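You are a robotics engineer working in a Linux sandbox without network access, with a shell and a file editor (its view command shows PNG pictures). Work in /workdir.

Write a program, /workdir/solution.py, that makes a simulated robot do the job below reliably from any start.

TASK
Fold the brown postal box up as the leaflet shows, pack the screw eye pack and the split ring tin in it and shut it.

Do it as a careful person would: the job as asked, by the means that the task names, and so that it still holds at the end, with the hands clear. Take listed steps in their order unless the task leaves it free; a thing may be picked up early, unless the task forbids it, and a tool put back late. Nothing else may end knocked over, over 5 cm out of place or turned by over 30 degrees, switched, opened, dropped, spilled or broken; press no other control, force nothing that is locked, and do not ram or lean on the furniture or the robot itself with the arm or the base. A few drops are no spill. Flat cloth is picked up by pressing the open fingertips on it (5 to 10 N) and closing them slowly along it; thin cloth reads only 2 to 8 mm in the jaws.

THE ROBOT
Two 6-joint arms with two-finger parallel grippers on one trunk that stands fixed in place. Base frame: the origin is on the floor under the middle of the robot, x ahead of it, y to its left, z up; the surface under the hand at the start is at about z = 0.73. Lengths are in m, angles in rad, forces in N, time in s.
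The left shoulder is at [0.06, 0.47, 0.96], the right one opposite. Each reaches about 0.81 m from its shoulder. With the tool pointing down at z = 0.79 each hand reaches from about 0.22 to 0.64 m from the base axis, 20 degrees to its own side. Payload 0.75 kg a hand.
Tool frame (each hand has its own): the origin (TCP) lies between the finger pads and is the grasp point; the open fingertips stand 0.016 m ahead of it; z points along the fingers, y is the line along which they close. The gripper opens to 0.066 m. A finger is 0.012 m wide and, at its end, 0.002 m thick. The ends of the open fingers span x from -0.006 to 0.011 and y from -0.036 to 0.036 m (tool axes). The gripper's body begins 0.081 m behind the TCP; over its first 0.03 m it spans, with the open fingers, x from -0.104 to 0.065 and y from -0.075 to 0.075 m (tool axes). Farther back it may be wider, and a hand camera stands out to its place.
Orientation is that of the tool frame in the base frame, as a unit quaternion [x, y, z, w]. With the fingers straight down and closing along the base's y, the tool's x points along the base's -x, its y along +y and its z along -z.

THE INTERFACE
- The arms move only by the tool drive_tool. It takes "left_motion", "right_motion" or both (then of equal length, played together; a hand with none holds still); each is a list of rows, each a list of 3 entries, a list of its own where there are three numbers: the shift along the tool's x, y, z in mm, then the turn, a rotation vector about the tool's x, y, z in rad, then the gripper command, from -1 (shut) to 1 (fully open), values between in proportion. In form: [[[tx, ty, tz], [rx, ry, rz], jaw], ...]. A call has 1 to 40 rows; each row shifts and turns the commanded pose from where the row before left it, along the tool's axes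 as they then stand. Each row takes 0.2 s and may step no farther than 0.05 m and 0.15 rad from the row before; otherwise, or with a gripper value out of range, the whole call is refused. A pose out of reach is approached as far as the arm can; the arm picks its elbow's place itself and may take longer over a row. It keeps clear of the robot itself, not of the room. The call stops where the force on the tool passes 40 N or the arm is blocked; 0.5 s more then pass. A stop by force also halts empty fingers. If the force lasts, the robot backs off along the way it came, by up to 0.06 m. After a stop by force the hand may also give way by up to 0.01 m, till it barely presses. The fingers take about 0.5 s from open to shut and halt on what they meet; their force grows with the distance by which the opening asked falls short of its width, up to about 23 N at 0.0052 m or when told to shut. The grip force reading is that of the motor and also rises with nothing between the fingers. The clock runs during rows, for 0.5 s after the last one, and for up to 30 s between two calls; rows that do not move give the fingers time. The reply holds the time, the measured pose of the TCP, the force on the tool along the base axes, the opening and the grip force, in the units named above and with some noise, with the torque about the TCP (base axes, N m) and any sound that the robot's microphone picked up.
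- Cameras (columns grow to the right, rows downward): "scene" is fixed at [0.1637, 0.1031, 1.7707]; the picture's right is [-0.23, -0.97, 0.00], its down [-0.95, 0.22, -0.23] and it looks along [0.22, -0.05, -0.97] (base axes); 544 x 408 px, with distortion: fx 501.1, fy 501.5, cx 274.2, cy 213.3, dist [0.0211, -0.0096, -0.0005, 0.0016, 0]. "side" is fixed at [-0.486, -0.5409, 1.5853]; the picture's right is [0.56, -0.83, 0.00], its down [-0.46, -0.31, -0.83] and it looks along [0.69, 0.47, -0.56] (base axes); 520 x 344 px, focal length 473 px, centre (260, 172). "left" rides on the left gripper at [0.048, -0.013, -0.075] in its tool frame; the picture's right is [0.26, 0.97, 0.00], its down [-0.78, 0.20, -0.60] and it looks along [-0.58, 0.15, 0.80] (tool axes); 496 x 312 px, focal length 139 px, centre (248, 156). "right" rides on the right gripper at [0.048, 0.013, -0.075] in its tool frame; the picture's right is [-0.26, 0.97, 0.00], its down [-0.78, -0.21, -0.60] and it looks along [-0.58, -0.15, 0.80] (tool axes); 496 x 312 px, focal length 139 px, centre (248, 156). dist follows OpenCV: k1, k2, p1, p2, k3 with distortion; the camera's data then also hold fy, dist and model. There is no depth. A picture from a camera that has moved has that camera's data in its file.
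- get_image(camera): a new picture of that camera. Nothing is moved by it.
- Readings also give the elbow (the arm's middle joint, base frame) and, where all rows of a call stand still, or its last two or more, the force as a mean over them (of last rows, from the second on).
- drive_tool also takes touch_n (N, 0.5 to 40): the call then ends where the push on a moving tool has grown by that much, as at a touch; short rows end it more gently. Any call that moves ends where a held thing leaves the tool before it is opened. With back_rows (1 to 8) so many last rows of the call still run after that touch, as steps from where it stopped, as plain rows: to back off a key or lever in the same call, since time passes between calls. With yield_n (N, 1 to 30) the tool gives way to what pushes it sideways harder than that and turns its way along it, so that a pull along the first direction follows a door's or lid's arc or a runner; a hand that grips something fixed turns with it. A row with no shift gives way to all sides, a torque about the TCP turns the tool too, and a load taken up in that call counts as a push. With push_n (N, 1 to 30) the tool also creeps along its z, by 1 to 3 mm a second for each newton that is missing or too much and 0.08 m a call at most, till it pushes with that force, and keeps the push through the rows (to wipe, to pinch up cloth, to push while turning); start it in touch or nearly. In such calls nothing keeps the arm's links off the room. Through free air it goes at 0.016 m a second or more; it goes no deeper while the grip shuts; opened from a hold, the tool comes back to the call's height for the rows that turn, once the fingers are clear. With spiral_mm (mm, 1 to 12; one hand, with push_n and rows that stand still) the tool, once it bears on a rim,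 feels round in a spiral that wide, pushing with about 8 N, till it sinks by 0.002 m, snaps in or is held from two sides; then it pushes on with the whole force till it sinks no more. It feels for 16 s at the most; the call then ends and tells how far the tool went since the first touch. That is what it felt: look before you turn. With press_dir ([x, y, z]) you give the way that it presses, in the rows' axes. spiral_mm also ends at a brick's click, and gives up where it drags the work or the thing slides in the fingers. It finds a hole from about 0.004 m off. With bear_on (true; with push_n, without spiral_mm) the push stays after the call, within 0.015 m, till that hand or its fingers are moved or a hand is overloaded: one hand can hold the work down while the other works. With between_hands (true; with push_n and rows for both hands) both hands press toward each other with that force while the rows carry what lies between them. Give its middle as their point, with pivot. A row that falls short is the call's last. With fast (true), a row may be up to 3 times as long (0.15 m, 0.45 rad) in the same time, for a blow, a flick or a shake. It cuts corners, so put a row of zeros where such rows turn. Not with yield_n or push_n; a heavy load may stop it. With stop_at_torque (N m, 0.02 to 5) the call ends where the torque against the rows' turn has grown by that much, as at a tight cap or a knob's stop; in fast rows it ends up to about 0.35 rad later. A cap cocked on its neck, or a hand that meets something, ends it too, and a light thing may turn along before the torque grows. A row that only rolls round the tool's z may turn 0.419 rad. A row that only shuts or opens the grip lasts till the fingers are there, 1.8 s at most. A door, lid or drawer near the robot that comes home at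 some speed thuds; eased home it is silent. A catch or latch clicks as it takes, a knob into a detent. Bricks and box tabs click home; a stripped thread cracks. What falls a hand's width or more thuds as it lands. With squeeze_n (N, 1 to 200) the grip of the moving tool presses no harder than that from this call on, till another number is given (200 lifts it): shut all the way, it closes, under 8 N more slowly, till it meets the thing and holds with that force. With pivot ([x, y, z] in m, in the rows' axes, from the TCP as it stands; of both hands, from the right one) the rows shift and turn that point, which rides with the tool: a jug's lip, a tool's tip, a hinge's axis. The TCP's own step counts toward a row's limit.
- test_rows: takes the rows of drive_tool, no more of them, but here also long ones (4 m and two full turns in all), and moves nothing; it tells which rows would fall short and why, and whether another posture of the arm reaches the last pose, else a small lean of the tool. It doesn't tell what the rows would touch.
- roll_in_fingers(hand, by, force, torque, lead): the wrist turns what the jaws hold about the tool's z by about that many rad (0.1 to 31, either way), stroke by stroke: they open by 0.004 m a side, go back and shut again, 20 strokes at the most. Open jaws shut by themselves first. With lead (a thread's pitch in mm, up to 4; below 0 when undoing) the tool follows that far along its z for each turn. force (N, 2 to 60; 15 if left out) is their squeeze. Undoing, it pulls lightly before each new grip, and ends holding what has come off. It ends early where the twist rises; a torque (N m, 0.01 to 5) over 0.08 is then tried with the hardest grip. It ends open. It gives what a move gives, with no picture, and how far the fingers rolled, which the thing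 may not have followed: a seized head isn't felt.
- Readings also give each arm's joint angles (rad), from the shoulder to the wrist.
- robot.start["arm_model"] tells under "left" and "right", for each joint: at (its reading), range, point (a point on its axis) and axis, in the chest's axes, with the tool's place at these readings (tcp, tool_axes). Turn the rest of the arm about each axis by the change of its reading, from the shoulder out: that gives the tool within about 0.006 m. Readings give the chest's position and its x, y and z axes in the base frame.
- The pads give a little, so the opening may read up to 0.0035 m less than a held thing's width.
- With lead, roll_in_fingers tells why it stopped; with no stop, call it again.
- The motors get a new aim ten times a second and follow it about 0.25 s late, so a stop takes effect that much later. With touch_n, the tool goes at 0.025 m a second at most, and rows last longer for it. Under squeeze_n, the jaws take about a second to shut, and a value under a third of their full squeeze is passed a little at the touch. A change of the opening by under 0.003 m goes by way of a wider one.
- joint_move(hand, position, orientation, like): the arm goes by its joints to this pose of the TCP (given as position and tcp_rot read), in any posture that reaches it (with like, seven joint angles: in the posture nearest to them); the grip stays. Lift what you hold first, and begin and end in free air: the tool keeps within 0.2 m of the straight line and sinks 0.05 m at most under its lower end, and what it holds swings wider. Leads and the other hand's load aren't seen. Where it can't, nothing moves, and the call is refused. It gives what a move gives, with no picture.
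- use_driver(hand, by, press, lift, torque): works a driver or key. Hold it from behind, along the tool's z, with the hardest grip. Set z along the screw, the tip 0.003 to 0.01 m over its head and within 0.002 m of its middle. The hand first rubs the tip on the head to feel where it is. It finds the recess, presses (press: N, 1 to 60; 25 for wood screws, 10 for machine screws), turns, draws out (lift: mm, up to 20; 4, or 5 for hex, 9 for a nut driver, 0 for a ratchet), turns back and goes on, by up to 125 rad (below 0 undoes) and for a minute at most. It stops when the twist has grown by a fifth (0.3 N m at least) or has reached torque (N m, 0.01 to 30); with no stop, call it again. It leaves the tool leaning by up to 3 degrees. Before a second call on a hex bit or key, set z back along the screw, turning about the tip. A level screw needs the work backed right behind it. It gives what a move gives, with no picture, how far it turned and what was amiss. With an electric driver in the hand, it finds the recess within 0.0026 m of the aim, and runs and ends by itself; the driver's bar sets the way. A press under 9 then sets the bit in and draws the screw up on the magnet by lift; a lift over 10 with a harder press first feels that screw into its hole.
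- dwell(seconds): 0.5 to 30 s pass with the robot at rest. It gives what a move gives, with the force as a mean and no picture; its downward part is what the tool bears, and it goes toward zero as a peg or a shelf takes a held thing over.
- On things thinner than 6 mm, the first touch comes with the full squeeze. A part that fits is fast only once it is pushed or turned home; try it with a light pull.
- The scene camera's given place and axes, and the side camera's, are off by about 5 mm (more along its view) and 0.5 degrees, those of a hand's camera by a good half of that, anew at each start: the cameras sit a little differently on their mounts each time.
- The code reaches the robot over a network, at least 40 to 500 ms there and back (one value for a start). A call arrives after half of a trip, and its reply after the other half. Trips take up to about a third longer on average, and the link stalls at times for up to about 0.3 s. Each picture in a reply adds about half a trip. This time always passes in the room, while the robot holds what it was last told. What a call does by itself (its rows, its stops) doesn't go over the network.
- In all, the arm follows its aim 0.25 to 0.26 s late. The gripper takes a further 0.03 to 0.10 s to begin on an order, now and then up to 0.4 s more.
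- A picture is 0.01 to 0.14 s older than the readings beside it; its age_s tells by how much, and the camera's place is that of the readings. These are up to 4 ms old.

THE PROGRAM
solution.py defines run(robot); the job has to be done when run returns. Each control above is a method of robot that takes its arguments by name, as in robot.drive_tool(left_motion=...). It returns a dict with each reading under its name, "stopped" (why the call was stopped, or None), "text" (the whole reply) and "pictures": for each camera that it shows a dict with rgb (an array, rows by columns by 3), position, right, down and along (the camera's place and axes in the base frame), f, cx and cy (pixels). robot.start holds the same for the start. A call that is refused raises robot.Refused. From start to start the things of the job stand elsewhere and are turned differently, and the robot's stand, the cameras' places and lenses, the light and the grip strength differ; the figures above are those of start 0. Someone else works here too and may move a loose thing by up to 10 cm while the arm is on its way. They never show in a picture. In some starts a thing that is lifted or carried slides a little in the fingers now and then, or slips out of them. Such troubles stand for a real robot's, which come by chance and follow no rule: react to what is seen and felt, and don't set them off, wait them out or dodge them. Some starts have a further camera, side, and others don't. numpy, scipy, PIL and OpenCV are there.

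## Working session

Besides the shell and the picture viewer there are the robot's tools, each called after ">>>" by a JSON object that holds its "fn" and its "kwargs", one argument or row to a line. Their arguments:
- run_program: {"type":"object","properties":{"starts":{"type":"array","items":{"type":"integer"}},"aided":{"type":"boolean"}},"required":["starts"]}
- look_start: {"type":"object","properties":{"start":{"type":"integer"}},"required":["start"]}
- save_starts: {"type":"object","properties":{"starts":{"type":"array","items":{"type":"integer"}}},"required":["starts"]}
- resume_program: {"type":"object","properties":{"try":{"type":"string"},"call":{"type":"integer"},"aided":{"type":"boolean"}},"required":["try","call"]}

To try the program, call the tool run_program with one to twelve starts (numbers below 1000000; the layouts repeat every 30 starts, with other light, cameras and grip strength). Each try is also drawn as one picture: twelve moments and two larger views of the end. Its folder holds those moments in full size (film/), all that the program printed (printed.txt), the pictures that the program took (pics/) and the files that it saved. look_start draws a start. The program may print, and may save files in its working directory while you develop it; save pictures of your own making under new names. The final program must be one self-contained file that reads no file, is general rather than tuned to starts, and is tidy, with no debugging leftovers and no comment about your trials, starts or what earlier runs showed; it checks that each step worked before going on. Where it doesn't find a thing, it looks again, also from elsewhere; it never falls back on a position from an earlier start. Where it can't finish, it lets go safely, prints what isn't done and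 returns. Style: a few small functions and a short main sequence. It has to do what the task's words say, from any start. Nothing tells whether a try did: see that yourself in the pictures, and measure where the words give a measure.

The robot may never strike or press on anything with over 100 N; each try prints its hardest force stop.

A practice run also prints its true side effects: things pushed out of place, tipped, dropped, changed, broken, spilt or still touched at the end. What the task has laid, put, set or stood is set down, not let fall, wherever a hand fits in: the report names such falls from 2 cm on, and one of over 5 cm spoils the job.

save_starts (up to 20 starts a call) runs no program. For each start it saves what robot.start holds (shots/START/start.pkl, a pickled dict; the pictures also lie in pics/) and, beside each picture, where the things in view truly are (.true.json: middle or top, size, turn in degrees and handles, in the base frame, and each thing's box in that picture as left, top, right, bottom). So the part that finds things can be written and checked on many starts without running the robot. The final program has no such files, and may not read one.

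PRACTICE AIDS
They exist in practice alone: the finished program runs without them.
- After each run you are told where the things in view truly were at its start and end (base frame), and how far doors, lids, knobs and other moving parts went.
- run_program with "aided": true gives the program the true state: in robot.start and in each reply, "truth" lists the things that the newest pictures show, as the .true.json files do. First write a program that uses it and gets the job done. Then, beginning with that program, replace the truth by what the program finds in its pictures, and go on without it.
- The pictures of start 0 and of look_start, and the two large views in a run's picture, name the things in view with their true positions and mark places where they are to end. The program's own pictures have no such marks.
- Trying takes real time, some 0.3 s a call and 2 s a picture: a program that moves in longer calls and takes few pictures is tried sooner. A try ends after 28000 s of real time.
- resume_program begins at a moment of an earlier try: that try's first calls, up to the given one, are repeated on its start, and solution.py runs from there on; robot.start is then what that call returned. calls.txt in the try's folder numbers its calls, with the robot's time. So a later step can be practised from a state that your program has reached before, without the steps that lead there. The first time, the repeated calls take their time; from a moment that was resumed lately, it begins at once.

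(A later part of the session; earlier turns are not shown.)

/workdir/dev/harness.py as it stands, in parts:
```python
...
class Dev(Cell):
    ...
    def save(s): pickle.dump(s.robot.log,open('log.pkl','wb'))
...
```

View /workdir/tmp/s160.png

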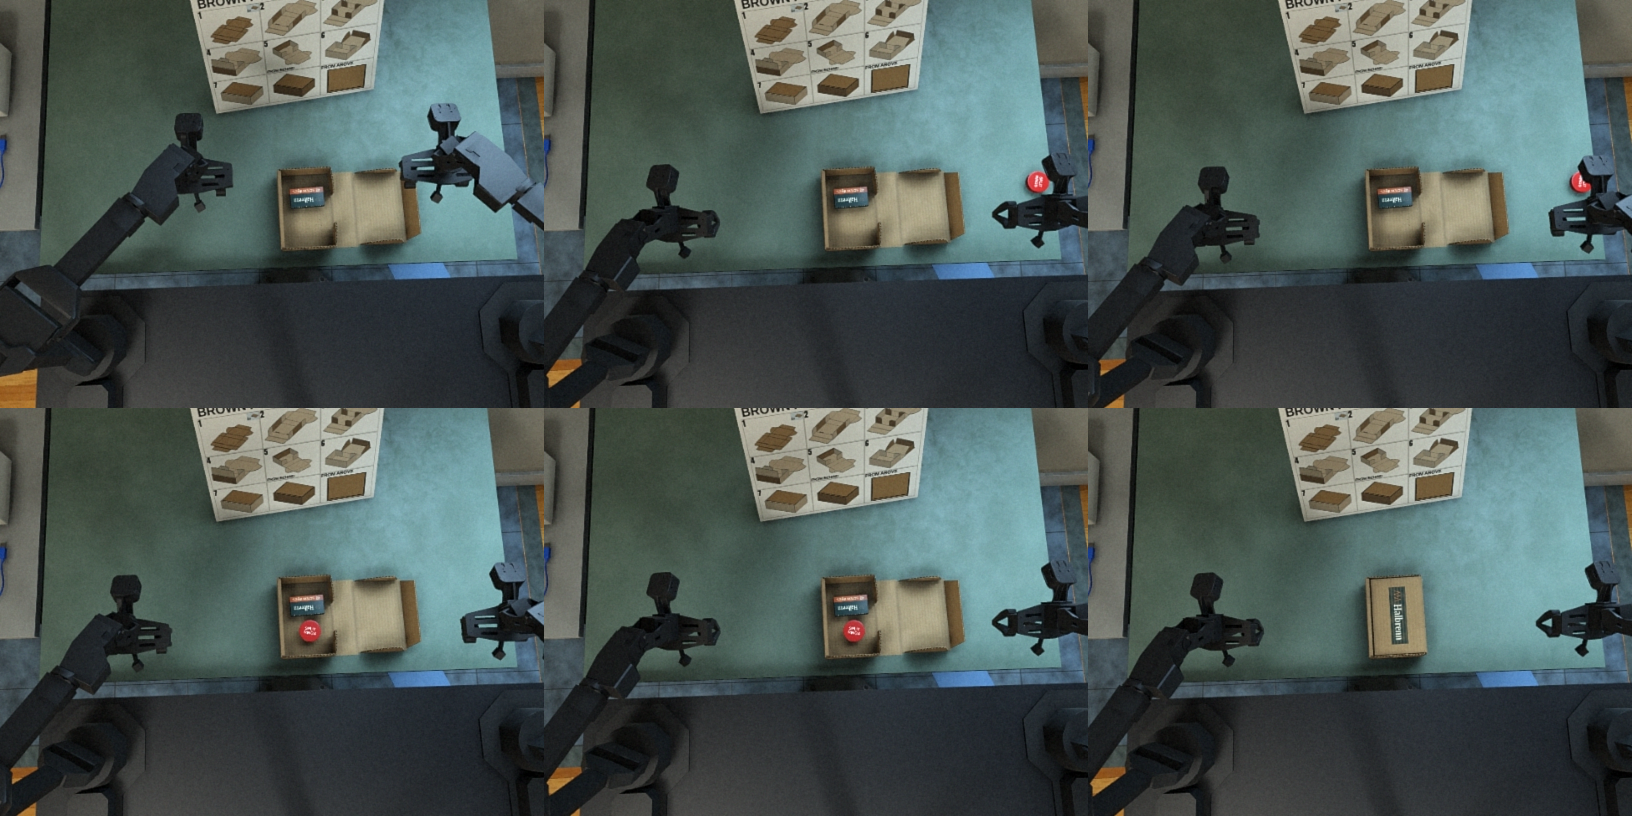

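>>> {"fn": "run_program", "kwargs": {
  "starts": [168,171,173,174,175,176,177,179]
}}

```text
start 168: the program ran to its end; ended at 1109 s after 520 calls; force stops 0; side effects: none; picture: runs/091_start168/film.png
truly, at the start (base frame, m): brown postal box middle [0.344, 0.038, 0.731], turned 141.0 degrees; screw eye pack middle [0.53, 0.33, 0.738], turned -1.0 degrees; brown postal box inside top [0.343, 0.037, 0.733], turned 141.0 degrees; split ring tin middle [0.502, -0.263, 0.738], turned 158.0 degrees; brown postal box left back ear middle [0.383, -0.114, 0.731], turned to 0.0 degrees (shut 90.0, open 0.0); brown postal box left side middle [0.442, -0.042, 0.731], turned to -0.0 degrees (shut 90.0, open 0.0); brown postal box left lid wing middle [0.311, -0.181, 0.731], turned to 0.0 degrees (shut 90.0, open 0.0); brown postal box back wall middle [0.283, -0.036, 0.731], turned to -0.0 degrees (shut 90.0, open 0.0); brown postal box right front ear middle [0.306, 0.19, 0.731], turned to -0.0 degrees (shut 90.0, open 0.0); brown postal box left front ear middle [0.5, 0.03, 0.731], turned to -0.0 degrees (shut 90.0, open 0.0); brown postal box lid middle [0.225, -0.107, 0.731], turned to -0.0 degrees (shut 90.0, open 0.0); brown postal box inner wall middle [0.447, 0.163, 0.731], turned to -0.0 degrees (shut 90.0, open 0.0); brown postal box wall top middle [0.426, 0.138, 0.731], turned to -0.0 degrees (shut 90.0, open 0.0); brown postal box front wall middle [0.405, 0.112, 0.731], turned to -0.0 degrees (shut 90.0, open 0.0); brown postal box right side middle [0.247, 0.118, 0.731], turned to -0.0 degrees (shut 90.0, open 0.0); postal box leaflet middle [0.688, -0.042, 0.863], turned -91.0 degrees
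truly, at the end (base frame, m): brown postal box middle [0.361, -0.005, 0.731], turned -180.0 degrees; screw eye pack middle [0.39, -0.005, 0.741], turned -89.0 degrees; brown postal box inside top [0.361, -0.007, 0.733], turned -180.0 degrees; split ring tin middle [0.327, -0.011, 0.741], turned -135.0 degrees; brown postal box wall top middle [0.361, 0.059, 0.791], turned to 89.3 degrees (shut 90.0, open 0.0); brown postal box right back ear middle [0.295, -0.069, 0.761], turned to 89.5 degrees (shut 90.0, open 0.0); brown postal box back wall middle [0.362, -0.072, 0.761], turned to 88.0 degrees (shut 90.0, open 0.0); brown postal box front wall middle [0.361, 0.062, 0.761], turned to 89.5 degrees (shut 90.0, open 0.0); brown postal box right front ear middle [0.294, 0.058, 0.761], turned to 89.6 degrees (shut 90.0, open 0.0); brown postal box inner wall middle [0.361, 0.055, 0.762], turned to 90.0 degrees (shut 90.0, open 0.0); brown postal box lid flap middle [0.361, 0.05, 0.759], turned to 84.8 degrees (shut 90.0, open 0.0); brown postal box left front ear middle [0.428, 0.059, 0.761], turned to 89.6 degrees (shut 90.0, open 0.0); brown postal box left back ear middle [0.429, -0.068, 0.761], turned to 89.5 degrees (shut 90.0, open 0.0); brown postal box lid middle [0.361, -0.012, 0.787], turned to 95.0 degrees (shut 90.0, open 0.0); brown postal box right lid wing middle [0.271, -0.01, 0.765], turned to 94.8 degrees (shut 90.0, open 0.0); brown postal box right side middle [0.265, -0.005, 0.761], turned to 90.1 degrees (shut 90.0, open 0.0)
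truly, parts that move: brown postal box left back ear turns from 90 (shut) to 0 (open) degrees: 0 at the start, -69.4 to 152.4 on the way, 89.5 at the end; brown postal box left side turns from 90 (shut) to 0 (open) degrees: -0 at the start, -0 to 158.6 on the way, 89.8 at the end; brown postal box left lid wing turns from 90 (shut) to 0 (open) degrees: 0 at the start, 0 to 167.3 on the way, 96 at the end; brown postal box back wall turns from 90 (shut) to 0 (open) degrees: -0 at the start, -0.1 to 90.4 on the way, 88 at the end; brown postal box right front ear turns from 90 (shut) to 0 (open) degrees: -0 at the start, -68.5 to 154.4 on the way, 89.6 at the end; brown postal box left front ear turns from 90 (shut) to 0 (open) degrees: -0 at the start, -69.4 to 151.6 on the way, 89.6 at the end; brown postal box lid turns from 90 (shut) to 0 (open) degrees: -0 at the start, -0.3 to 95 on the way, 95 at the end; brown postal box inner wall turns from 90 (shut) to 0 (open) degrees: -0 at the start, -0 to 109.4 on the way, 90 at the end
The box is folded up, packed and shut.

start 171: the program ran to its end; ended at 979 s after 504 calls; force stops 0; side effects: none; picture: runs/091_start171/film.png
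truly, at the start (base frame, m): brown postal box middle [0.38, 0.053, 0.731], turned -175.0 degrees; screw eye pack middle [0.415, 0.415, 0.738], turned 89.0 degrees; brown postal box inside top [0.38, 0.051, 0.733], turned -175.0 degrees; split ring tin middle [0.426, -0.306, 0.738], turned 172.0 degrees; brown postal box inner wall middle [0.366, 0.214, 0.731], turned to -0.0 degrees (shut 90.0, open 0.0); brown postal box right lid wing middle [0.283, -0.147, 0.731], turned to 0.0 degrees (shut 90.0, open 0.0); brown postal box lid middle [0.396, -0.134, 0.731], turned to -0.0 degrees (shut 90.0, open 0.0); brown postal box wall top middle [0.369, 0.181, 0.731], turned to -0.0 degrees (shut 90.0, open 0.0); brown postal box back wall middle [0.388, -0.043, 0.731], turned to -0.0 degrees (shut 90.0, open 0.0); brown postal box left front ear middle [0.497, 0.156, 0.731], turned to -0.0 degrees (shut 90.0, open 0.0); brown postal box right back ear middle [0.262, -0.051, 0.731], turned to 0.0 degrees (shut 90.0, open 0.0); brown postal box lid flap middle [0.404, -0.22, 0.731], turned to -0.0 degrees (shut 90.0, open 0.0); brown postal box front wall middle [0.372, 0.149, 0.731], turned to -0.0 degrees (shut 90.0, open 0.0); brown postal box left lid wing middle [0.51, -0.127, 0.731], turned to 0.0 degrees (shut 90.0, open 0.0); brown postal box right side middle [0.254, 0.042, 0.731], turned to -0.0 degrees (shut 90.0, open 0.0); brown postal box left back ear middle [0.513, -0.029, 0.731], turned to 0.0 degrees (shut 90.0, open 0.0)
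truly, at the end (base frame, m): brown postal box middle [0.373, 0.014, 0.731], turned -178.0 degrees; screw eye pack middle [0.401, 0.009, 0.741], turned 92.0 degrees; brown postal box inside top [0.373, 0.012, 0.733], turned -178.0 degrees; split ring tin middle [0.336, 0.003, 0.741], turned -120.0 degrees; brown postal box wall top middle [0.371, 0.077, 0.791], turned to 89.9 degrees (shut 90.0, open 0.0); brown postal box front wall middle [0.371, 0.08, 0.761], turned to 89.5 degrees (shut 90.0, open 0.0); brown postal box right front ear middle [0.304, 0.075, 0.761], turned to 89.6 degrees (shut 90.0, open 0.0); brown postal box inner wall middle [0.371, 0.073, 0.761], turned to 89.4 degrees (shut 90.0, open 0.0); brown postal box lid flap middle [0.371, 0.069, 0.759], turned to 84.8 degrees (shut 90.0, open 0.0); brown postal box right back ear middle [0.308, -0.052, 0.761], turned to 89.5 degrees (shut 90.0, open 0.0); brown postal box back wall middle [0.375, -0.054, 0.761], turned to 88.0 degrees (shut 90.0, open 0.0); brown postal box left front ear middle [0.438, 0.079, 0.761], turned to 89.6 degrees (shut 90.0, open 0.0); brown postal box left back ear middle [0.442, -0.047, 0.761], turned to 89.5 degrees (shut 90.0, open 0.0); brown postal box lid middle [0.373, 0.007, 0.787], turned to 95.0 degrees (shut 90.0, open 0.0); brown postal box right side middle [0.276, 0.01, 0.761], turned to 89.9 degrees (shut 90.0, open 0.0); brown postal box right lid wing middle [0.283, 0.005, 0.765], turned to 93.8 degrees (shut 90.0, open 0.0)
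truly, parts that move: brown postal box inner wall turns from 90 (shut) to 0 (open) degrees: -0 at the start, -0 to 111.2 on the way, 89.4 at the end; brown postal box right lid wing turns from 90 (shut) to 0 (open) degrees: 0 at the start, 0 to 166.3 on the way, 93.8 at the end; brown postal box lid turns from 90 (shut) to 0 (open) degrees: -0 at the start, -0.3 to 95 on the way, 95 at the end; brown postal box wall top turns from 90 (shut) to 0 (open) degrees: -0 at the start, -0.2 to 97.9 on the way, 89.9 at the end; brown postal box back wall turns from 90 (shut) to 0 (open) degrees: -0 at the start, -0.1 to 90.4 on the way, 88 at the end; brown postal box left front ear turns from 90 (shut) to 0 (open) degrees: -0 at the start, -71.3 to 151.4 on the way, 89.6 at the end; brown postal box right back ear turns from 90 (shut) to 0 (open) degrees: 0 at the start, -70.5 to 158.9 on the way, 89.5 at the end; brown postal box lid flap turns from 90 (shut) to 0 (open) degrees: -0 at the start, -0 to 115 on the way, 84.8 at the end
The box is folded up, packed and shut.

start 173: the program ran to its end; ended at 1007 s after 496 calls; force stops 0; side effects: none; picture: runs/091_start173/film.png
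truly, at the start (base frame, m): brown postal box middle [0.408, -0.035, 0.731], turned 178.0 degrees; screw eye pack middle [0.581, 0.318, 0.738], turned 157.0 degrees; brown postal box inside top [0.408, -0.037, 0.733], turned 178.0 degrees; split ring tin middle [0.571, -0.411, 0.738], turned 77.0 degrees; brown postal box lid middle [0.402, -0.222, 0.731], turned to -0.0 degrees (shut 90.0, open 0.0); brown postal box back wall middle [0.405, -0.131, 0.731], turned to -0.0 degrees (shut 90.0, open 0.0); brown postal box right front ear middle [0.284, 0.061, 0.731], turned to -0.0 degrees (shut 90.0, open 0.0); brown postal box wall top middle [0.411, 0.094, 0.731], turned to -0.0 degrees (shut 90.0, open 0.0); brown postal box front wall middle [0.41, 0.061, 0.731], turned to -0.0 degrees (shut 90.0, open 0.0); brown postal box inner wall middle [0.412, 0.126, 0.731], turned to -0.0 degrees (shut 90.0, open 0.0); brown postal box right lid wing middle [0.288, -0.222, 0.731], turned to 0.0 degrees (shut 90.0, open 0.0); brown postal box right back ear middle [0.279, -0.124, 0.731], turned to 0.0 degrees (shut 90.0, open 0.0); brown postal box lid flap middle [0.399, -0.309, 0.731], turned to -0.0 degrees (shut 90.0, open 0.0); brown postal box right side middle [0.281, -0.031, 0.731], turned to -0.0 degrees (shut 90.0, open 0.0); brown postal box left lid wing middle [0.516, -0.229, 0.731], turned to 0.0 degrees (shut 90.0, open 0.0); brown postal box left back ear middle [0.531, -0.131, 0.731], turned to 0.0 degrees (shut 90.0, open 0.0)
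truly, at the end (base frame, m): brown postal box middle [0.366, 0.0, 0.731], turned -180.0 degrees; screw eye pack middle [0.396, -0.002, 0.741], turned 88.0 degrees; brown postal box inside top [0.366, -0.001, 0.733], turned -180.0 degrees; split ring tin middle [0.331, -0.008, 0.741], turned 161.0 degrees; brown postal box wall top middle [0.365, 0.064, 0.791], turned to 90.1 degrees (shut 90.0, open 0.0); brown postal box right front ear middle [0.298, 0.063, 0.761], turned to 89.6 degrees (shut 90.0, open 0.0); brown postal box front wall middle [0.365, 0.067, 0.761], turned to 89.5 degrees (shut 90.0, open 0.0); brown postal box right back ear middle [0.299, -0.064, 0.761], turned to 89.5 degrees (shut 90.0, open 0.0); brown postal box back wall middle [0.366, -0.067, 0.761], turned to 88.0 degrees (shut 90.0, open 0.0); brown postal box inner wall middle [0.365, 0.06, 0.761], turned to 89.2 degrees (shut 90.0, open 0.0); brown postal box lid flap middle [0.365, 0.055, 0.759], turned to 84.8 degrees (shut 90.0, open 0.0); brown postal box left front ear middle [0.433, 0.064, 0.761], turned to 89.6 degrees (shut 90.0, open 0.0); brown postal box left back ear middle [0.433, -0.063, 0.761], turned to 89.5 degrees (shut 90.0, open 0.0); brown postal box lid middle [0.366, -0.007, 0.787], turned to 95.0 degrees (shut 90.0, open 0.0); brown postal box right lid wing middle [0.275, -0.005, 0.765], turned to 93.2 degrees (shut 90.0, open 0.0); brown postal box right side middle [0.269, 0.0, 0.761], turned to 89.8 degrees (shut 90.0, open 0.0)
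truly, parts that move: brown postal box lid turns from 90 (shut) to 0 (open) degrees: -0 at the start, -0.2 to 95 on the way, 95 at the end; brown postal box back wall turns from 90 (shut) to 0 (open) degrees: -0 at the start, -0.5 to 90.4 on the way, 88 at the end; brown postal box right front ear turns from 90 (shut) to 0 (open) degrees: -0 at the start, -66.2 to 156.1 on the way, 89.6 at the end; brown postal box wall top turns from 90 (shut) to 0 (open) degrees: -0 at the start, -0.1 to 97.9 on the way, 90.1 at the end; brown postal box front wall turns from 90 (shut) to 0 (open) degrees: -0 at the start, -0.1 to 90.4 on the way, 89.5 at the end; brown postal box inner wall turns from 90 (shut) to 0 (open) degrees: -0 at the start, -0 to 110.1 on the way, 89.2 at the end; brown postal box right lid wing turns from 90 (shut) to 0 (open) degrees: 0 at the start, 0 to 166.5 on the way, 93.2 at the end; brown postal box right back ear turns from 90 (shut) to 0 (open) degrees: 0 at the start, -66.1 to 157.3 on the way, 89.5 at the end
Trying to pack the split ring tin: the split ring tin slipped out of the fingers.
The box is folded up, packed and shut.

start 174: the program ran to its end; ended at 1222 s after 490 calls; force stops 0; side effects: none; picture: runs/091_start174/film.png
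truly, at the start (base frame, m): brown postal box middle [0.362, 0.104, 0.731], turned -147.0 degrees; screw eye pack middle [0.473, 0.42, 0.738], turned 161.0 degrees; brown postal box inside top [0.363, 0.103, 0.733], turned -147.0 degrees; split ring tin middle [0.381, -0.34, 0.738], turned 137.0 degrees; brown postal box left front ear middle [0.417, 0.251, 0.731], turned to -0.0 degrees (shut 90.0, open 0.0); brown postal box right back ear middle [0.307, -0.042, 0.731], turned to 0.0 degrees (shut 90.0, open 0.0); brown postal box right lid wing middle [0.37, -0.117, 0.731], turned to 0.0 degrees (shut 90.0, open 0.0); brown postal box inner wall middle [0.274, 0.24, 0.731], turned to -0.0 degrees (shut 90.0, open 0.0); brown postal box back wall middle [0.414, 0.024, 0.731], turned to -0.0 degrees (shut 90.0, open 0.0); brown postal box wall top middle [0.291, 0.213, 0.731], turned to -0.0 degrees (shut 90.0, open 0.0); brown postal box left side middle [0.467, 0.173, 0.731], turned to -0.0 degrees (shut 90.0, open 0.0); brown postal box front wall middle [0.309, 0.185, 0.731], turned to -0.0 degrees (shut 90.0, open 0.0); brown postal box right side middle [0.256, 0.035, 0.731], turned to -0.0 degrees (shut 90.0, open 0.0); brown postal box lid middle [0.464, -0.053, 0.731], turned to -0.0 degrees (shut 90.0, open 0.0); brown postal box lid flap middle [0.511, -0.125, 0.731], turned to -0.0 degrees (shut 90.0, open 0.0); brown postal box right front ear middle [0.206, 0.113, 0.731], turned to -0.0 degrees (shut 90.0, open 0.0)
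truly, at the end (base frame, m): brown postal box middle [0.358, 0.0, 0.731], turned -180.0 degrees; screw eye pack middle [0.388, -0.005, 0.741], turned 88.0 degrees; brown postal box inside top [0.358, -0.002, 0.733], turned -180.0 degrees; split ring tin middle [0.323, -0.008, 0.741], turned -153.0 degrees; brown postal box wall top middle [0.358, 0.063, 0.791], turned to 89.3 degrees (shut 90.0, open 0.0); brown postal box front wall middle [0.358, 0.067, 0.761], turned to 89.5 degrees (shut 90.0, open 0.0); brown postal box right front ear middle [0.291, 0.063, 0.761], turned to 89.6 degrees (shut 90.0, open 0.0); brown postal box right back ear middle [0.291, -0.064, 0.761], turned to 89.5 degrees (shut 90.0, open 0.0); brown postal box back wall middle [0.358, -0.068, 0.761], turned to 88.0 degrees (shut 90.0, open 0.0); brown postal box inner wall middle [0.358, 0.059, 0.762], turned to 90.0 degrees (shut 90.0, open 0.0); brown postal box lid flap middle [0.358, 0.055, 0.759], turned to 84.8 degrees (shut 90.0, open 0.0); brown postal box left front ear middle [0.425, 0.063, 0.761], turned to 89.6 degrees (shut 90.0, open 0.0); brown postal box left back ear middle [0.425, -0.063, 0.761], turned to 89.5 degrees (shut 90.0, open 0.0); brown postal box lid middle [0.358, -0.007, 0.787], turned to 95.0 degrees (shut 90.0, open 0.0); brown postal box right lid wing middle [0.268, -0.006, 0.765], turned to 94.7 degrees (shut 90.0, open 0.0); brown postal box right side middle [0.262, -0.001, 0.761], turned to 89.9 degrees (shut 90.0, open 0.0)
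truly, parts that move: brown postal box left front ear turns from 90 (shut) to 0 (open) degrees: -0 at the start, -55.5 to 152.8 on the way, 89.6 at the end; brown postal box right back ear turns from 90 (shut) to 0 (open) degrees: 0 at the start, -69.7 to 154.9 on the way, 89.5 at the end; brown postal box right lid wing turns from 90 (shut) to 0 (open) degrees: 0 at the start, 0 to 168.5 on the way, 94.7 at the end; brown postal box inner wall turns from 90 (shut) to 0 (open) degrees: -0 at the start, -0.1 to 109.5 on the way, 90 at the end; brown postal box back wall turns from 90 (shut) to 0 (open) degrees: -0 at the start, -0.1 to 90.4 on the way, 88 at the end; brown postal box wall top turns from 90 (shut) to 0 (open) degrees: -0 at the start, -0.2 to 97.7 on the way, 89.3 at the end; brown postal box left side turns from 90 (shut) to 0 (open) degrees: -0 at the start, -0 to 154.7 on the way, 90 at the end; brown postal box front wall turns from 90 (shut) to 0 (open) degrees: -0 at the start, -0.1 to 90.4 on the way, 89.5 at the end
The box is folded up, packed and shut.

start 175: the program ran to its end; ended at 1080 s after 500 calls; force stops 0; side effects: none; picture: runs/091_start175/film.png
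truly, at the start (base frame, m): brown postal box middle [0.398, 0.07, 0.731], turned 170.0 degrees; screw eye pack middle [0.562, 0.374, 0.738], turned 75.0 degrees; brown postal box inside top [0.398, 0.068, 0.733], turned 170.0 degrees; split ring tin middle [0.381, -0.453, 0.738], turned -156.0 degrees; brown postal box right side middle [0.274, 0.093, 0.731], turned to -0.0 degrees (shut 90.0, open 0.0); brown postal box right front ear middle [0.291, 0.184, 0.731], turned to -0.0 degrees (shut 90.0, open 0.0); brown postal box front wall middle [0.416, 0.164, 0.731], turned to -0.0 degrees (shut 90.0, open 0.0); brown postal box wall top middle [0.422, 0.197, 0.731], turned to -0.0 degrees (shut 90.0, open 0.0); brown postal box inner wall middle [0.428, 0.228, 0.731], turned to -0.0 degrees (shut 90.0, open 0.0); brown postal box right back ear middle [0.258, 0.002, 0.731], turned to 0.0 degrees (shut 90.0, open 0.0); brown postal box back wall middle [0.381, -0.025, 0.731], turned to -0.0 degrees (shut 90.0, open 0.0); brown postal box lid flap middle [0.349, -0.199, 0.731], turned to -0.0 degrees (shut 90.0, open 0.0); brown postal box lid middle [0.364, -0.115, 0.731], turned to -0.0 degrees (shut 90.0, open 0.0); brown postal box right lid wing middle [0.252, -0.097, 0.731], turned to 0.0 degrees (shut 90.0, open 0.0); brown postal box left side middle [0.522, 0.047, 0.731], turned to -0.0 degrees (shut 90.0, open 0.0); brown postal box left front ear middle [0.539, 0.138, 0.731], turned to -0.0 degrees (shut 90.0, open 0.0)
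truly, at the end (base frame, m): brown postal box middle [0.366, -0.001, 0.731], turned -178.0 degrees; brown postal box inside top [0.366, -0.003, 0.733], turned -178.0 degrees; split ring tin middle [0.331, -0.006, 0.741], turned -65.0 degrees; brown postal box wall top middle [0.364, 0.063, 0.791], turned to 88.9 degrees (shut 90.0, open 0.0); brown postal box front wall middle [0.364, 0.066, 0.761], turned to 89.5 degrees (shut 90.0, open 0.0); brown postal box right front ear middle [0.297, 0.061, 0.761], turned to 89.6 degrees (shut 90.0, open 0.0); brown postal box inner wall middle [0.364, 0.059, 0.762], turned to 90.4 degrees (shut 90.0, open 0.0); brown postal box right back ear middle [0.301, -0.066, 0.761], turned to 89.5 degrees (shut 90.0, open 0.0); brown postal box back wall middle [0.368, -0.068, 0.761], turned to 88.0 degrees (shut 90.0, open 0.0); brown postal box lid flap middle [0.364, 0.054, 0.759], turned to 84.8 degrees (shut 90.0, open 0.0); brown postal box left front ear middle [0.431, 0.064, 0.761], turned to 89.6 degrees (shut 90.0, open 0.0); brown postal box left back ear middle [0.435, -0.062, 0.761], turned to 89.5 degrees (shut 90.0, open 0.0); brown postal box lid middle [0.366, -0.008, 0.787], turned to 95.0 degrees (shut 90.0, open 0.0); brown postal box right lid wing middle [0.275, -0.008, 0.765], turned to 92.9 degrees (shut 90.0, open 0.0); brown postal box right side middle [0.269, -0.004, 0.761], turned to 89.9 degrees (shut 90.0, open 0.0); brown postal box left side middle [0.462, 0.002, 0.761], turned to 89.8 degrees (shut 90.0, open 0.0)
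truly, parts that move: brown postal box right side turns from 90 (shut) to 0 (open) degrees: -0 at the start, -0 to 158.9 on the way, 89.9 at the end; brown postal box right front ear turns from 90 (shut) to 0 (open) degrees: -0 at the start, -70.4 to 154.7 on the way, 89.6 at the end; brown postal box front wall turns from 90 (shut) to 0 (open) degrees: -0 at the start, -0 to 90.4 on the way, 89.5 at the end; brown postal box wall top turns from 90 (shut) to 0 (open) degrees: -0 at the start, -0.1 to 98 on the way, 88.9 at the end; brown postal box inner wall turns from 90 (shut) to 0 (open) degrees: -0 at the start, -0 to 104.6 on the way, 90.4 at the end; brown postal box right back ear turns from 90 (shut) to 0 (open) degrees: 0 at the start, -70.4 to 158.2 on the way, 89.5 at the end; brown postal box back wall turns from 90 (shut) to 0 (open) degrees: -0 at the start, -0.2 to 90.4 on the way, 88 at the end; brown postal box lid flap turns from 90 (shut) to 0 (open) degrees: -0 at the start, -0 to 118.2 on the way, 84.8 at the end
The box is folded up, packed and shut.

start 176: the program ran to its end; ended at 1129 s after 504 calls; force stops 0; side effects: none; picture: runs/091_start176/film.png
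truly, at the start (base frame, m): brown postal box middle [0.352, 0.009, 0.731], turned 170.0 degrees; screw eye pack middle [0.525, 0.376, 0.738], turned -55.0 degrees; brown postal box inside top [0.352, 0.007, 0.733], turned 170.0 degrees; split ring tin middle [0.424, -0.403, 0.738], turned -25.0 degrees; brown postal box lid middle [0.32, -0.176, 0.731], turned to -0.0 degrees (shut 90.0, open 0.0); brown postal box left lid wing middle [0.432, -0.198, 0.731], turned to 0.0 degrees (shut 90.0, open 0.0); brown postal box lid flap middle [0.305, -0.261, 0.731], turned to -0.0 degrees (shut 90.0, open 0.0); brown postal box back wall middle [0.336, -0.086, 0.731], turned to -0.0 degrees (shut 90.0, open 0.0); brown postal box left back ear middle [0.46, -0.104, 0.731], turned to 0.0 degrees (shut 90.0, open 0.0); brown postal box wall top middle [0.374, 0.136, 0.731], turned to -0.0 degrees (shut 90.0, open 0.0); brown postal box inner wall middle [0.38, 0.168, 0.731], turned to -0.0 degrees (shut 90.0, open 0.0); brown postal box front wall middle [0.368, 0.104, 0.731], turned to -0.0 degrees (shut 90.0, open 0.0); brown postal box right front ear middle [0.244, 0.122, 0.731], turned to -0.0 degrees (shut 90.0, open 0.0); brown postal box right lid wing middle [0.208, -0.159, 0.731], turned to 0.0 degrees (shut 90.0, open 0.0); brown postal box right side middle [0.228, 0.031, 0.731], turned to -0.0 degrees (shut 90.0, open 0.0); brown postal box right back ear middle [0.212, -0.061, 0.731], turned to 0.0 degrees (shut 90.0, open 0.0)
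truly, at the end (base frame, m): brown postal box middle [0.367, 0.006, 0.731], turned -179.0 degrees; screw eye pack middle [0.398, 0.001, 0.741], turned -90.0 degrees; brown postal box inside top [0.367, 0.004, 0.733], turned -179.0 degrees; brown postal box wall top middle [0.366, 0.07, 0.791], turned to 90.0 degrees (shut 90.0, open 0.0); brown postal box front wall middle [0.365, 0.073, 0.761], turned to 89.5 degrees (shut 90.0, open 0.0); brown postal box right front ear middle [0.298, 0.068, 0.761], turned to 89.6 degrees (shut 90.0, open 0.0); brown postal box inner wall middle [0.366, 0.066, 0.761], turned to 89.4 degrees (shut 90.0, open 0.0); brown postal box right back ear middle [0.301, -0.059, 0.761], turned to 89.5 degrees (shut 90.0, open 0.0); brown postal box back wall middle [0.368, -0.062, 0.761], turned to 88.0 degrees (shut 90.0, open 0.0); brown postal box lid flap middle [0.366, 0.061, 0.759], turned to 84.8 degrees (shut 90.0, open 0.0); brown postal box left front ear middle [0.433, 0.071, 0.761], turned to 89.6 degrees (shut 90.0, open 0.0); brown postal box left back ear middle [0.435, -0.056, 0.761], turned to 89.5 degrees (shut 90.0, open 0.0); brown postal box lid middle [0.367, -0.001, 0.787], turned to 95.0 degrees (shut 90.0, open 0.0); brown postal box right side middle [0.27, 0.004, 0.761], turned to 89.8 degrees (shut 90.0, open 0.0); brown postal box right lid wing middle [0.277, -0.001, 0.765], turned to 94.5 degrees (shut 90.0, open 0.0); brown postal box left lid wing middle [0.457, 0.003, 0.765], turned to 96.3 degrees (shut 90.0, open 0.0)
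truly, parts that move: brown postal box lid turns from 90 (shut) to 0 (open) degrees: -0 at the start, -0.2 to 95.1 on the way, 95 at the end; brown postal box left lid wing turns from 90 (shut) to 0 (open) degrees: 0 at the start, 0 to 166.7 on the way, 96.3 at the end; brown postal box lid flap turns from 90 (shut) to 0 (open) degrees: -0 at the start, -0 to 114.1 on the way, 84.8 at the end; brown postal box back wall turns from 90 (shut) to 0 (open) degrees: -0 at the start, -0.1 to 90.4 on the way, 88 at the end; brown postal box left back ear turns from 90 (shut) to 0 (open) degrees: 0 at the start, -70.2 to 154 on the way, 89.5 at the end; brown postal box wall top turns from 90 (shut) to 0 (open) degrees: -0 at the start, -0.1 to 98.1 on the way, 90 at the end; brown postal box inner wall turns from 90 (shut) to 0 (open) degrees: -0 at the start, -0 to 103.4 on the way, 89.4 at the end; brown postal box front wall turns from 90 (shut) to 0 (open) degrees: -0 at the start, -0 to 90.4 on the way, 89.5 at the end
The box is folded up, packed and shut.

start 177: the program ran to its end; ended at 1088 s after 497 calls; force stops 0; side effects: none; picture: runs/091_start177/film.png
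truly, at the start (base frame, m): brown postal box middle [0.371, -0.042, 0.731], turned 163.0 degrees; screw eye pack middle [0.517, 0.419, 0.738], turned 68.0 degrees; brown postal box inside top [0.371, -0.043, 0.733], turned 163.0 degrees; split ring tin middle [0.284, -0.363, 0.738], turned -138.0 degrees; brown postal box back wall middle [0.343, -0.134, 0.731], turned to -0.0 degrees (shut 90.0, open 0.0); brown postal box lid middle [0.317, -0.221, 0.731], turned to -0.0 degrees (shut 90.0, open 0.0); brown postal box left back ear middle [0.465, -0.167, 0.731], turned to 0.0 degrees (shut 90.0, open 0.0); brown postal box left lid wing middle [0.425, -0.257, 0.731], turned to 0.0 degrees (shut 90.0, open 0.0); brown postal box left side middle [0.492, -0.078, 0.731], turned to -0.0 degrees (shut 90.0, open 0.0); brown postal box lid flap middle [0.292, -0.304, 0.731], turned to -0.0 degrees (shut 90.0, open 0.0); brown postal box right lid wing middle [0.207, -0.191, 0.731], turned to 0.0 degrees (shut 90.0, open 0.0); brown postal box right back ear middle [0.224, -0.094, 0.731], turned to 0.0 degrees (shut 90.0, open 0.0); brown postal box right front ear middle [0.277, 0.083, 0.731], turned to -0.0 degrees (shut 90.0, open 0.0); brown postal box inner wall middle [0.418, 0.113, 0.731], turned to 0.0 degrees (shut 90.0, open 0.0); brown postal box wall top middle [0.409, 0.082, 0.731], turned to 0.0 degrees (shut 90.0, open 0.0); brown postal box right side middle [0.25, -0.005, 0.731], turned to -0.0 degrees (shut 90.0, open 0.0)
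truly, at the end (base frame, m): brown postal box middle [0.367, -0.005, 0.731], turned -180.0 degrees; screw eye pack middle [0.398, -0.014, 0.741], turned -90.0 degrees; brown postal box inside top [0.367, -0.007, 0.733], turned -180.0 degrees; split ring tin middle [0.334, -0.013, 0.741], turned -74.0 degrees; brown postal box wall top middle [0.367, 0.059, 0.791], turned to 89.6 degrees (shut 90.0, open 0.0); brown postal box back wall middle [0.367, -0.072, 0.761], turned to 88.0 degrees (shut 90.0, open 0.0); brown postal box right back ear middle [0.3, -0.069, 0.761], turned to 89.5 degrees (shut 90.0, open 0.0); brown postal box front wall middle [0.367, 0.062, 0.761], turned to 89.5 degrees (shut 90.0, open 0.0); brown postal box right front ear middle [0.3, 0.058, 0.761], turned to 89.6 degrees (shut 90.0, open 0.0); brown postal box inner wall middle [0.367, 0.055, 0.761], turned to 89.7 degrees (shut 90.0, open 0.0); brown postal box lid flap middle [0.367, 0.05, 0.759], turned to 84.8 degrees (shut 90.0, open 0.0); brown postal box left back ear middle [0.434, -0.068, 0.761], turned to 89.5 degrees (shut 90.0, open 0.0); brown postal box left front ear middle [0.434, 0.059, 0.761], turned to 89.6 degrees (shut 90.0, open 0.0); brown postal box lid middle [0.367, -0.012, 0.787], turned to 95.0 degrees (shut 90.0, open 0.0); brown postal box right lid wing middle [0.277, -0.01, 0.765], turned to 94.6 degrees (shut 90.0, open 0.0); brown postal box right side middle [0.271, -0.005, 0.761], turned to 90.4 degrees (shut 90.0, open 0.0)
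truly, parts that move: brown postal box back wall turns from 90 (shut) to 0 (open) degrees: -0 at the start, -0.2 to 90.4 on the way, 88 at the end; brown postal box lid turns from 90 (shut) to 0 (open) degrees: -0 at the start, -0.2 to 95 on the way, 95 at the end; brown postal box left back ear turns from 90 (shut) to 0 (open) degrees: 0 at the start, -41.8 to 152.9 on the way, 89.5 at the end; brown postal box left lid wing turns from 90 (shut) to 0 (open) degrees: 0 at the start, 0 to 165.5 on the way, 95 at the end; brown postal box left side turns from 90 (shut) to 0 (open) degrees: -0 at the start, -0 to 150.6 on the way, 89.8 at the end; brown postal box lid flap turns from 90 (shut) to 0 (open) degrees: -0 at the start, -0 to 116.8 on the way, 84.8 at the end; brown postal box right lid wing turns from 90 (shut) to 0 (open) degrees: 0 at the start, 0 to 169.6 on the way, 94.6 at the end; brown postal box right back ear turns from 90 (shut) to 0 (open) degrees: 0 at the start, -68 to 155.1 on the way, 89.5 at the end
The box is folded up, packed and shut.

start 179: the program ran to its end; ended at 1183 s after 518 calls; force stops 0; side effects: none; picture: runs/091_start179/film.png
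truly, at the start (base frame, m): brown postal box middle [0.35, 0.151, 0.731], turned -167.0 degrees; screw eye pack middle [0.274, 0.394, 0.738], turned -147.0 degrees; brown postal box inside top [0.35, 0.149, 0.733], turned -167.0 degrees; split ring tin middle [0.427, -0.341, 0.738], turned -53.0 degrees; brown postal box left front ear middle [0.452, 0.269, 0.731], turned to -0.0 degrees (shut 90.0, open 0.0); brown postal box wall top middle [0.321, 0.276, 0.731], turned to -0.0 degrees (shut 90.0, open 0.0); brown postal box front wall middle [0.328, 0.244, 0.731], turned to -0.0 degrees (shut 90.0, open 0.0); brown postal box inner wall middle [0.313, 0.308, 0.731], turned to -0.0 degrees (shut 90.0, open 0.0); brown postal box left side middle [0.473, 0.179, 0.731], turned to -0.0 degrees (shut 90.0, open 0.0); brown postal box right lid wing middle [0.282, -0.061, 0.731], turned to 0.0 degrees (shut 90.0, open 0.0); brown postal box right front ear middle [0.206, 0.212, 0.731], turned to -0.0 degrees (shut 90.0, open 0.0); brown postal box right back ear middle [0.248, 0.032, 0.731], turned to 0.0 degrees (shut 90.0, open 0.0); brown postal box lid middle [0.392, -0.032, 0.731], turned to -0.0 degrees (shut 90.0, open 0.0); brown postal box left back ear middle [0.494, 0.089, 0.731], turned to 0.0 degrees (shut 90.0, open 0.0); brown postal box right side middle [0.227, 0.122, 0.731], turned to -0.0 degrees (shut 90.0, open 0.0); brown postal box back wall middle [0.372, 0.057, 0.731], turned to -0.0 degrees (shut 90.0, open 0.0)
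truly, at the end (base frame, m): brown postal box middle [0.359, 0.0, 0.731], turned -179.0 degrees; screw eye pack middle [0.39, -0.006, 0.741], turned 90.0 degrees; brown postal box inside top [0.359, -0.001, 0.733], turned -179.0 degrees; split ring tin middle [0.325, -0.005, 0.741], turned 19.0 degrees; brown postal box wall top middle [0.358, 0.064, 0.791], turned to 90.1 degrees (shut 90.0, open 0.0); brown postal box right back ear middle [0.293, -0.064, 0.761], turned to 89.5 degrees (shut 90.0, open 0.0); brown postal box back wall middle [0.36, -0.067, 0.761], turned to 88.0 degrees (shut 90.0, open 0.0); brown postal box front wall middle [0.357, 0.067, 0.761], turned to 89.5 degrees (shut 90.0, open 0.0); brown postal box right front ear middle [0.291, 0.062, 0.761], turned to 89.6 degrees (shut 90.0, open 0.0); brown postal box inner wall middle [0.358, 0.06, 0.761], turned to 89.2 degrees (shut 90.0, open 0.0); brown postal box lid flap middle [0.358, 0.055, 0.759], turned to 84.8 degrees (shut 90.0, open 0.0); brown postal box left front ear middle [0.425, 0.065, 0.761], turned to 89.6 degrees (shut 90.0, open 0.0); brown postal box left back ear middle [0.427, -0.062, 0.761], turned to 89.5 degrees (shut 90.0, open 0.0); brown postal box lid middle [0.359, -0.007, 0.787], turned to 95.0 degrees (shut 90.0, open 0.0); brown postal box right lid wing middle [0.269, -0.006, 0.766], turned to 95.2 degrees (shut 90.0, open 0.0); brown postal box right side middle [0.262, -0.001, 0.761], turned to 90.1 degrees (shut 90.0, open 0.0)
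truly, parts that move: brown postal box left front ear turns from 90 (shut) to 0 (open) degrees: -0 at the start, -39.6 to 154.5 on the way, 89.6 at the end; brown postal box wall top turns from 90 (shut) to 0 (open) degrees: -0 at the start, -0.1 to 97.7 on the way, 90.1 at the end; brown postal box front wall turns from 90 (shut) to 0 (open) degrees: -0 at the start, -0 to 90.4 on the way, 89.5 at the end; brown postal box inner wall turns from 90 (shut) to 0 (open) degrees: -0 at the start, -0 to 104 on the way, 89.2 at the end; brown postal box left side turns from 90 (shut) to 0 (open) degrees: -0 at the start, -0 to 150 on the way, 89.8 at the end; brown postal box right lid wing turns from 90 (shut) to 0 (open) degrees: 0 at the start, 0 to 167 on the way, 95.2 at the end; brown postal box right front ear turns from 90 (shut) to 0 (open) degrees: -0 at the start, -69 to 155.7 on the way, 89.6 at the end; brown postal box right back ear turns from 90 (shut) to 0 (open) degrees: 0 at the start, -69 to 156.7 on the way, 89.5 at the end
The box is folded up, packed and shut.
```

```bash
cd /workdir; python3 - <<'E'
from PIL import Image,ImageDraw
import glob
im=Image.new('RGB',(408*4,306*2))
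for i,folder in enumerate(sorted(glob.glob('runs/091_*'))):
    fs=sorted(glob.glob(folder+'/pics/*_scene.png'))
    p=Image.open(fs[-2]).convert('RGB').resize((408,306));ImageDraw.Draw(p).text((4,4),folder[-3:],fill='yellow')
    im.paste(p,(408*(i%4),306*(i//4)))
im.save('tmp/packed091.png')
E
cmp solution.py dev/sol_090.py && echo final; grep -nE "open\(|truth|pickle|import os|import sys|TODO|start [0-9]" solution.py; grep -n "print(" solution.py; grep -il "fell\|fall\|drop" runs/09[01]_*/printed.txt
```

```text
final
1428:        print(f"Trying to {step.name}: {trouble}.")
1438:            print(f"Giving up, as {failure}. Not done: {'; '.join(left.name for left in STEPS[done:])}.")
1440:    print("The box is folded up, packed and shut.")
```

View /workdir/tmp/packed091.png

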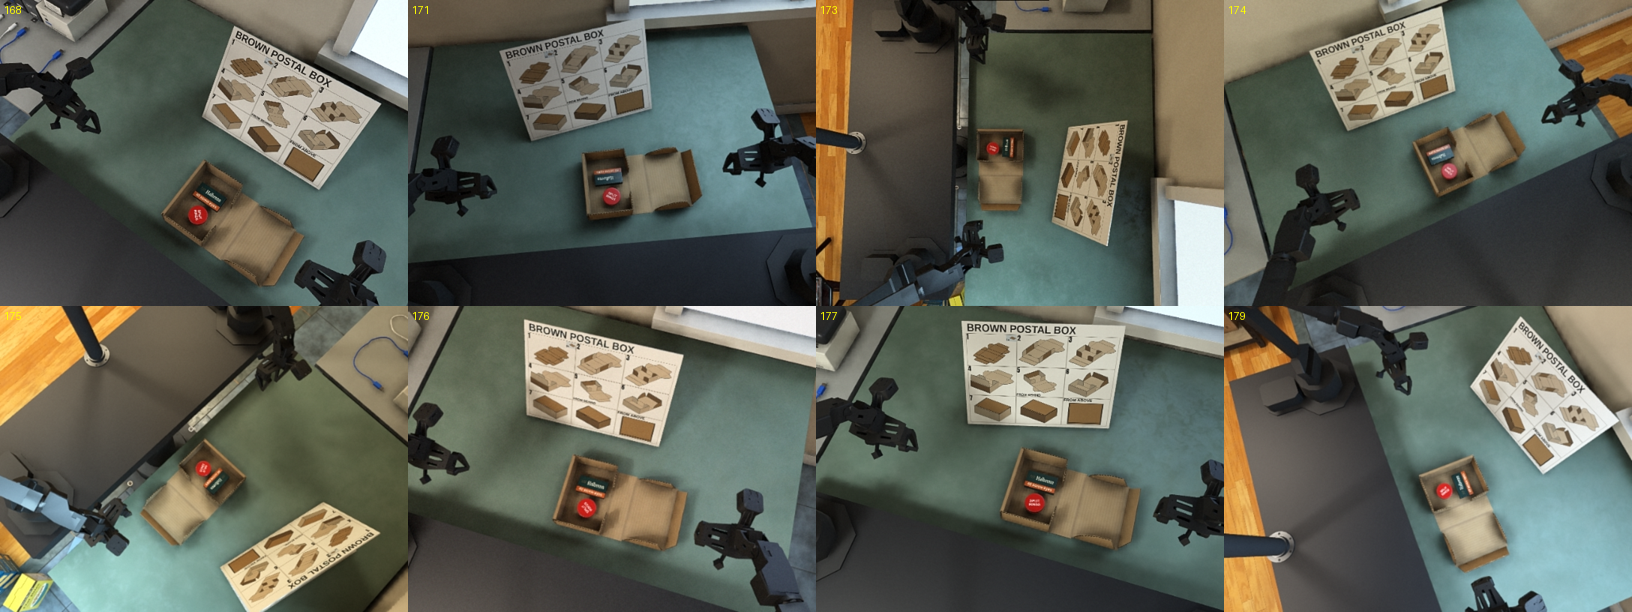

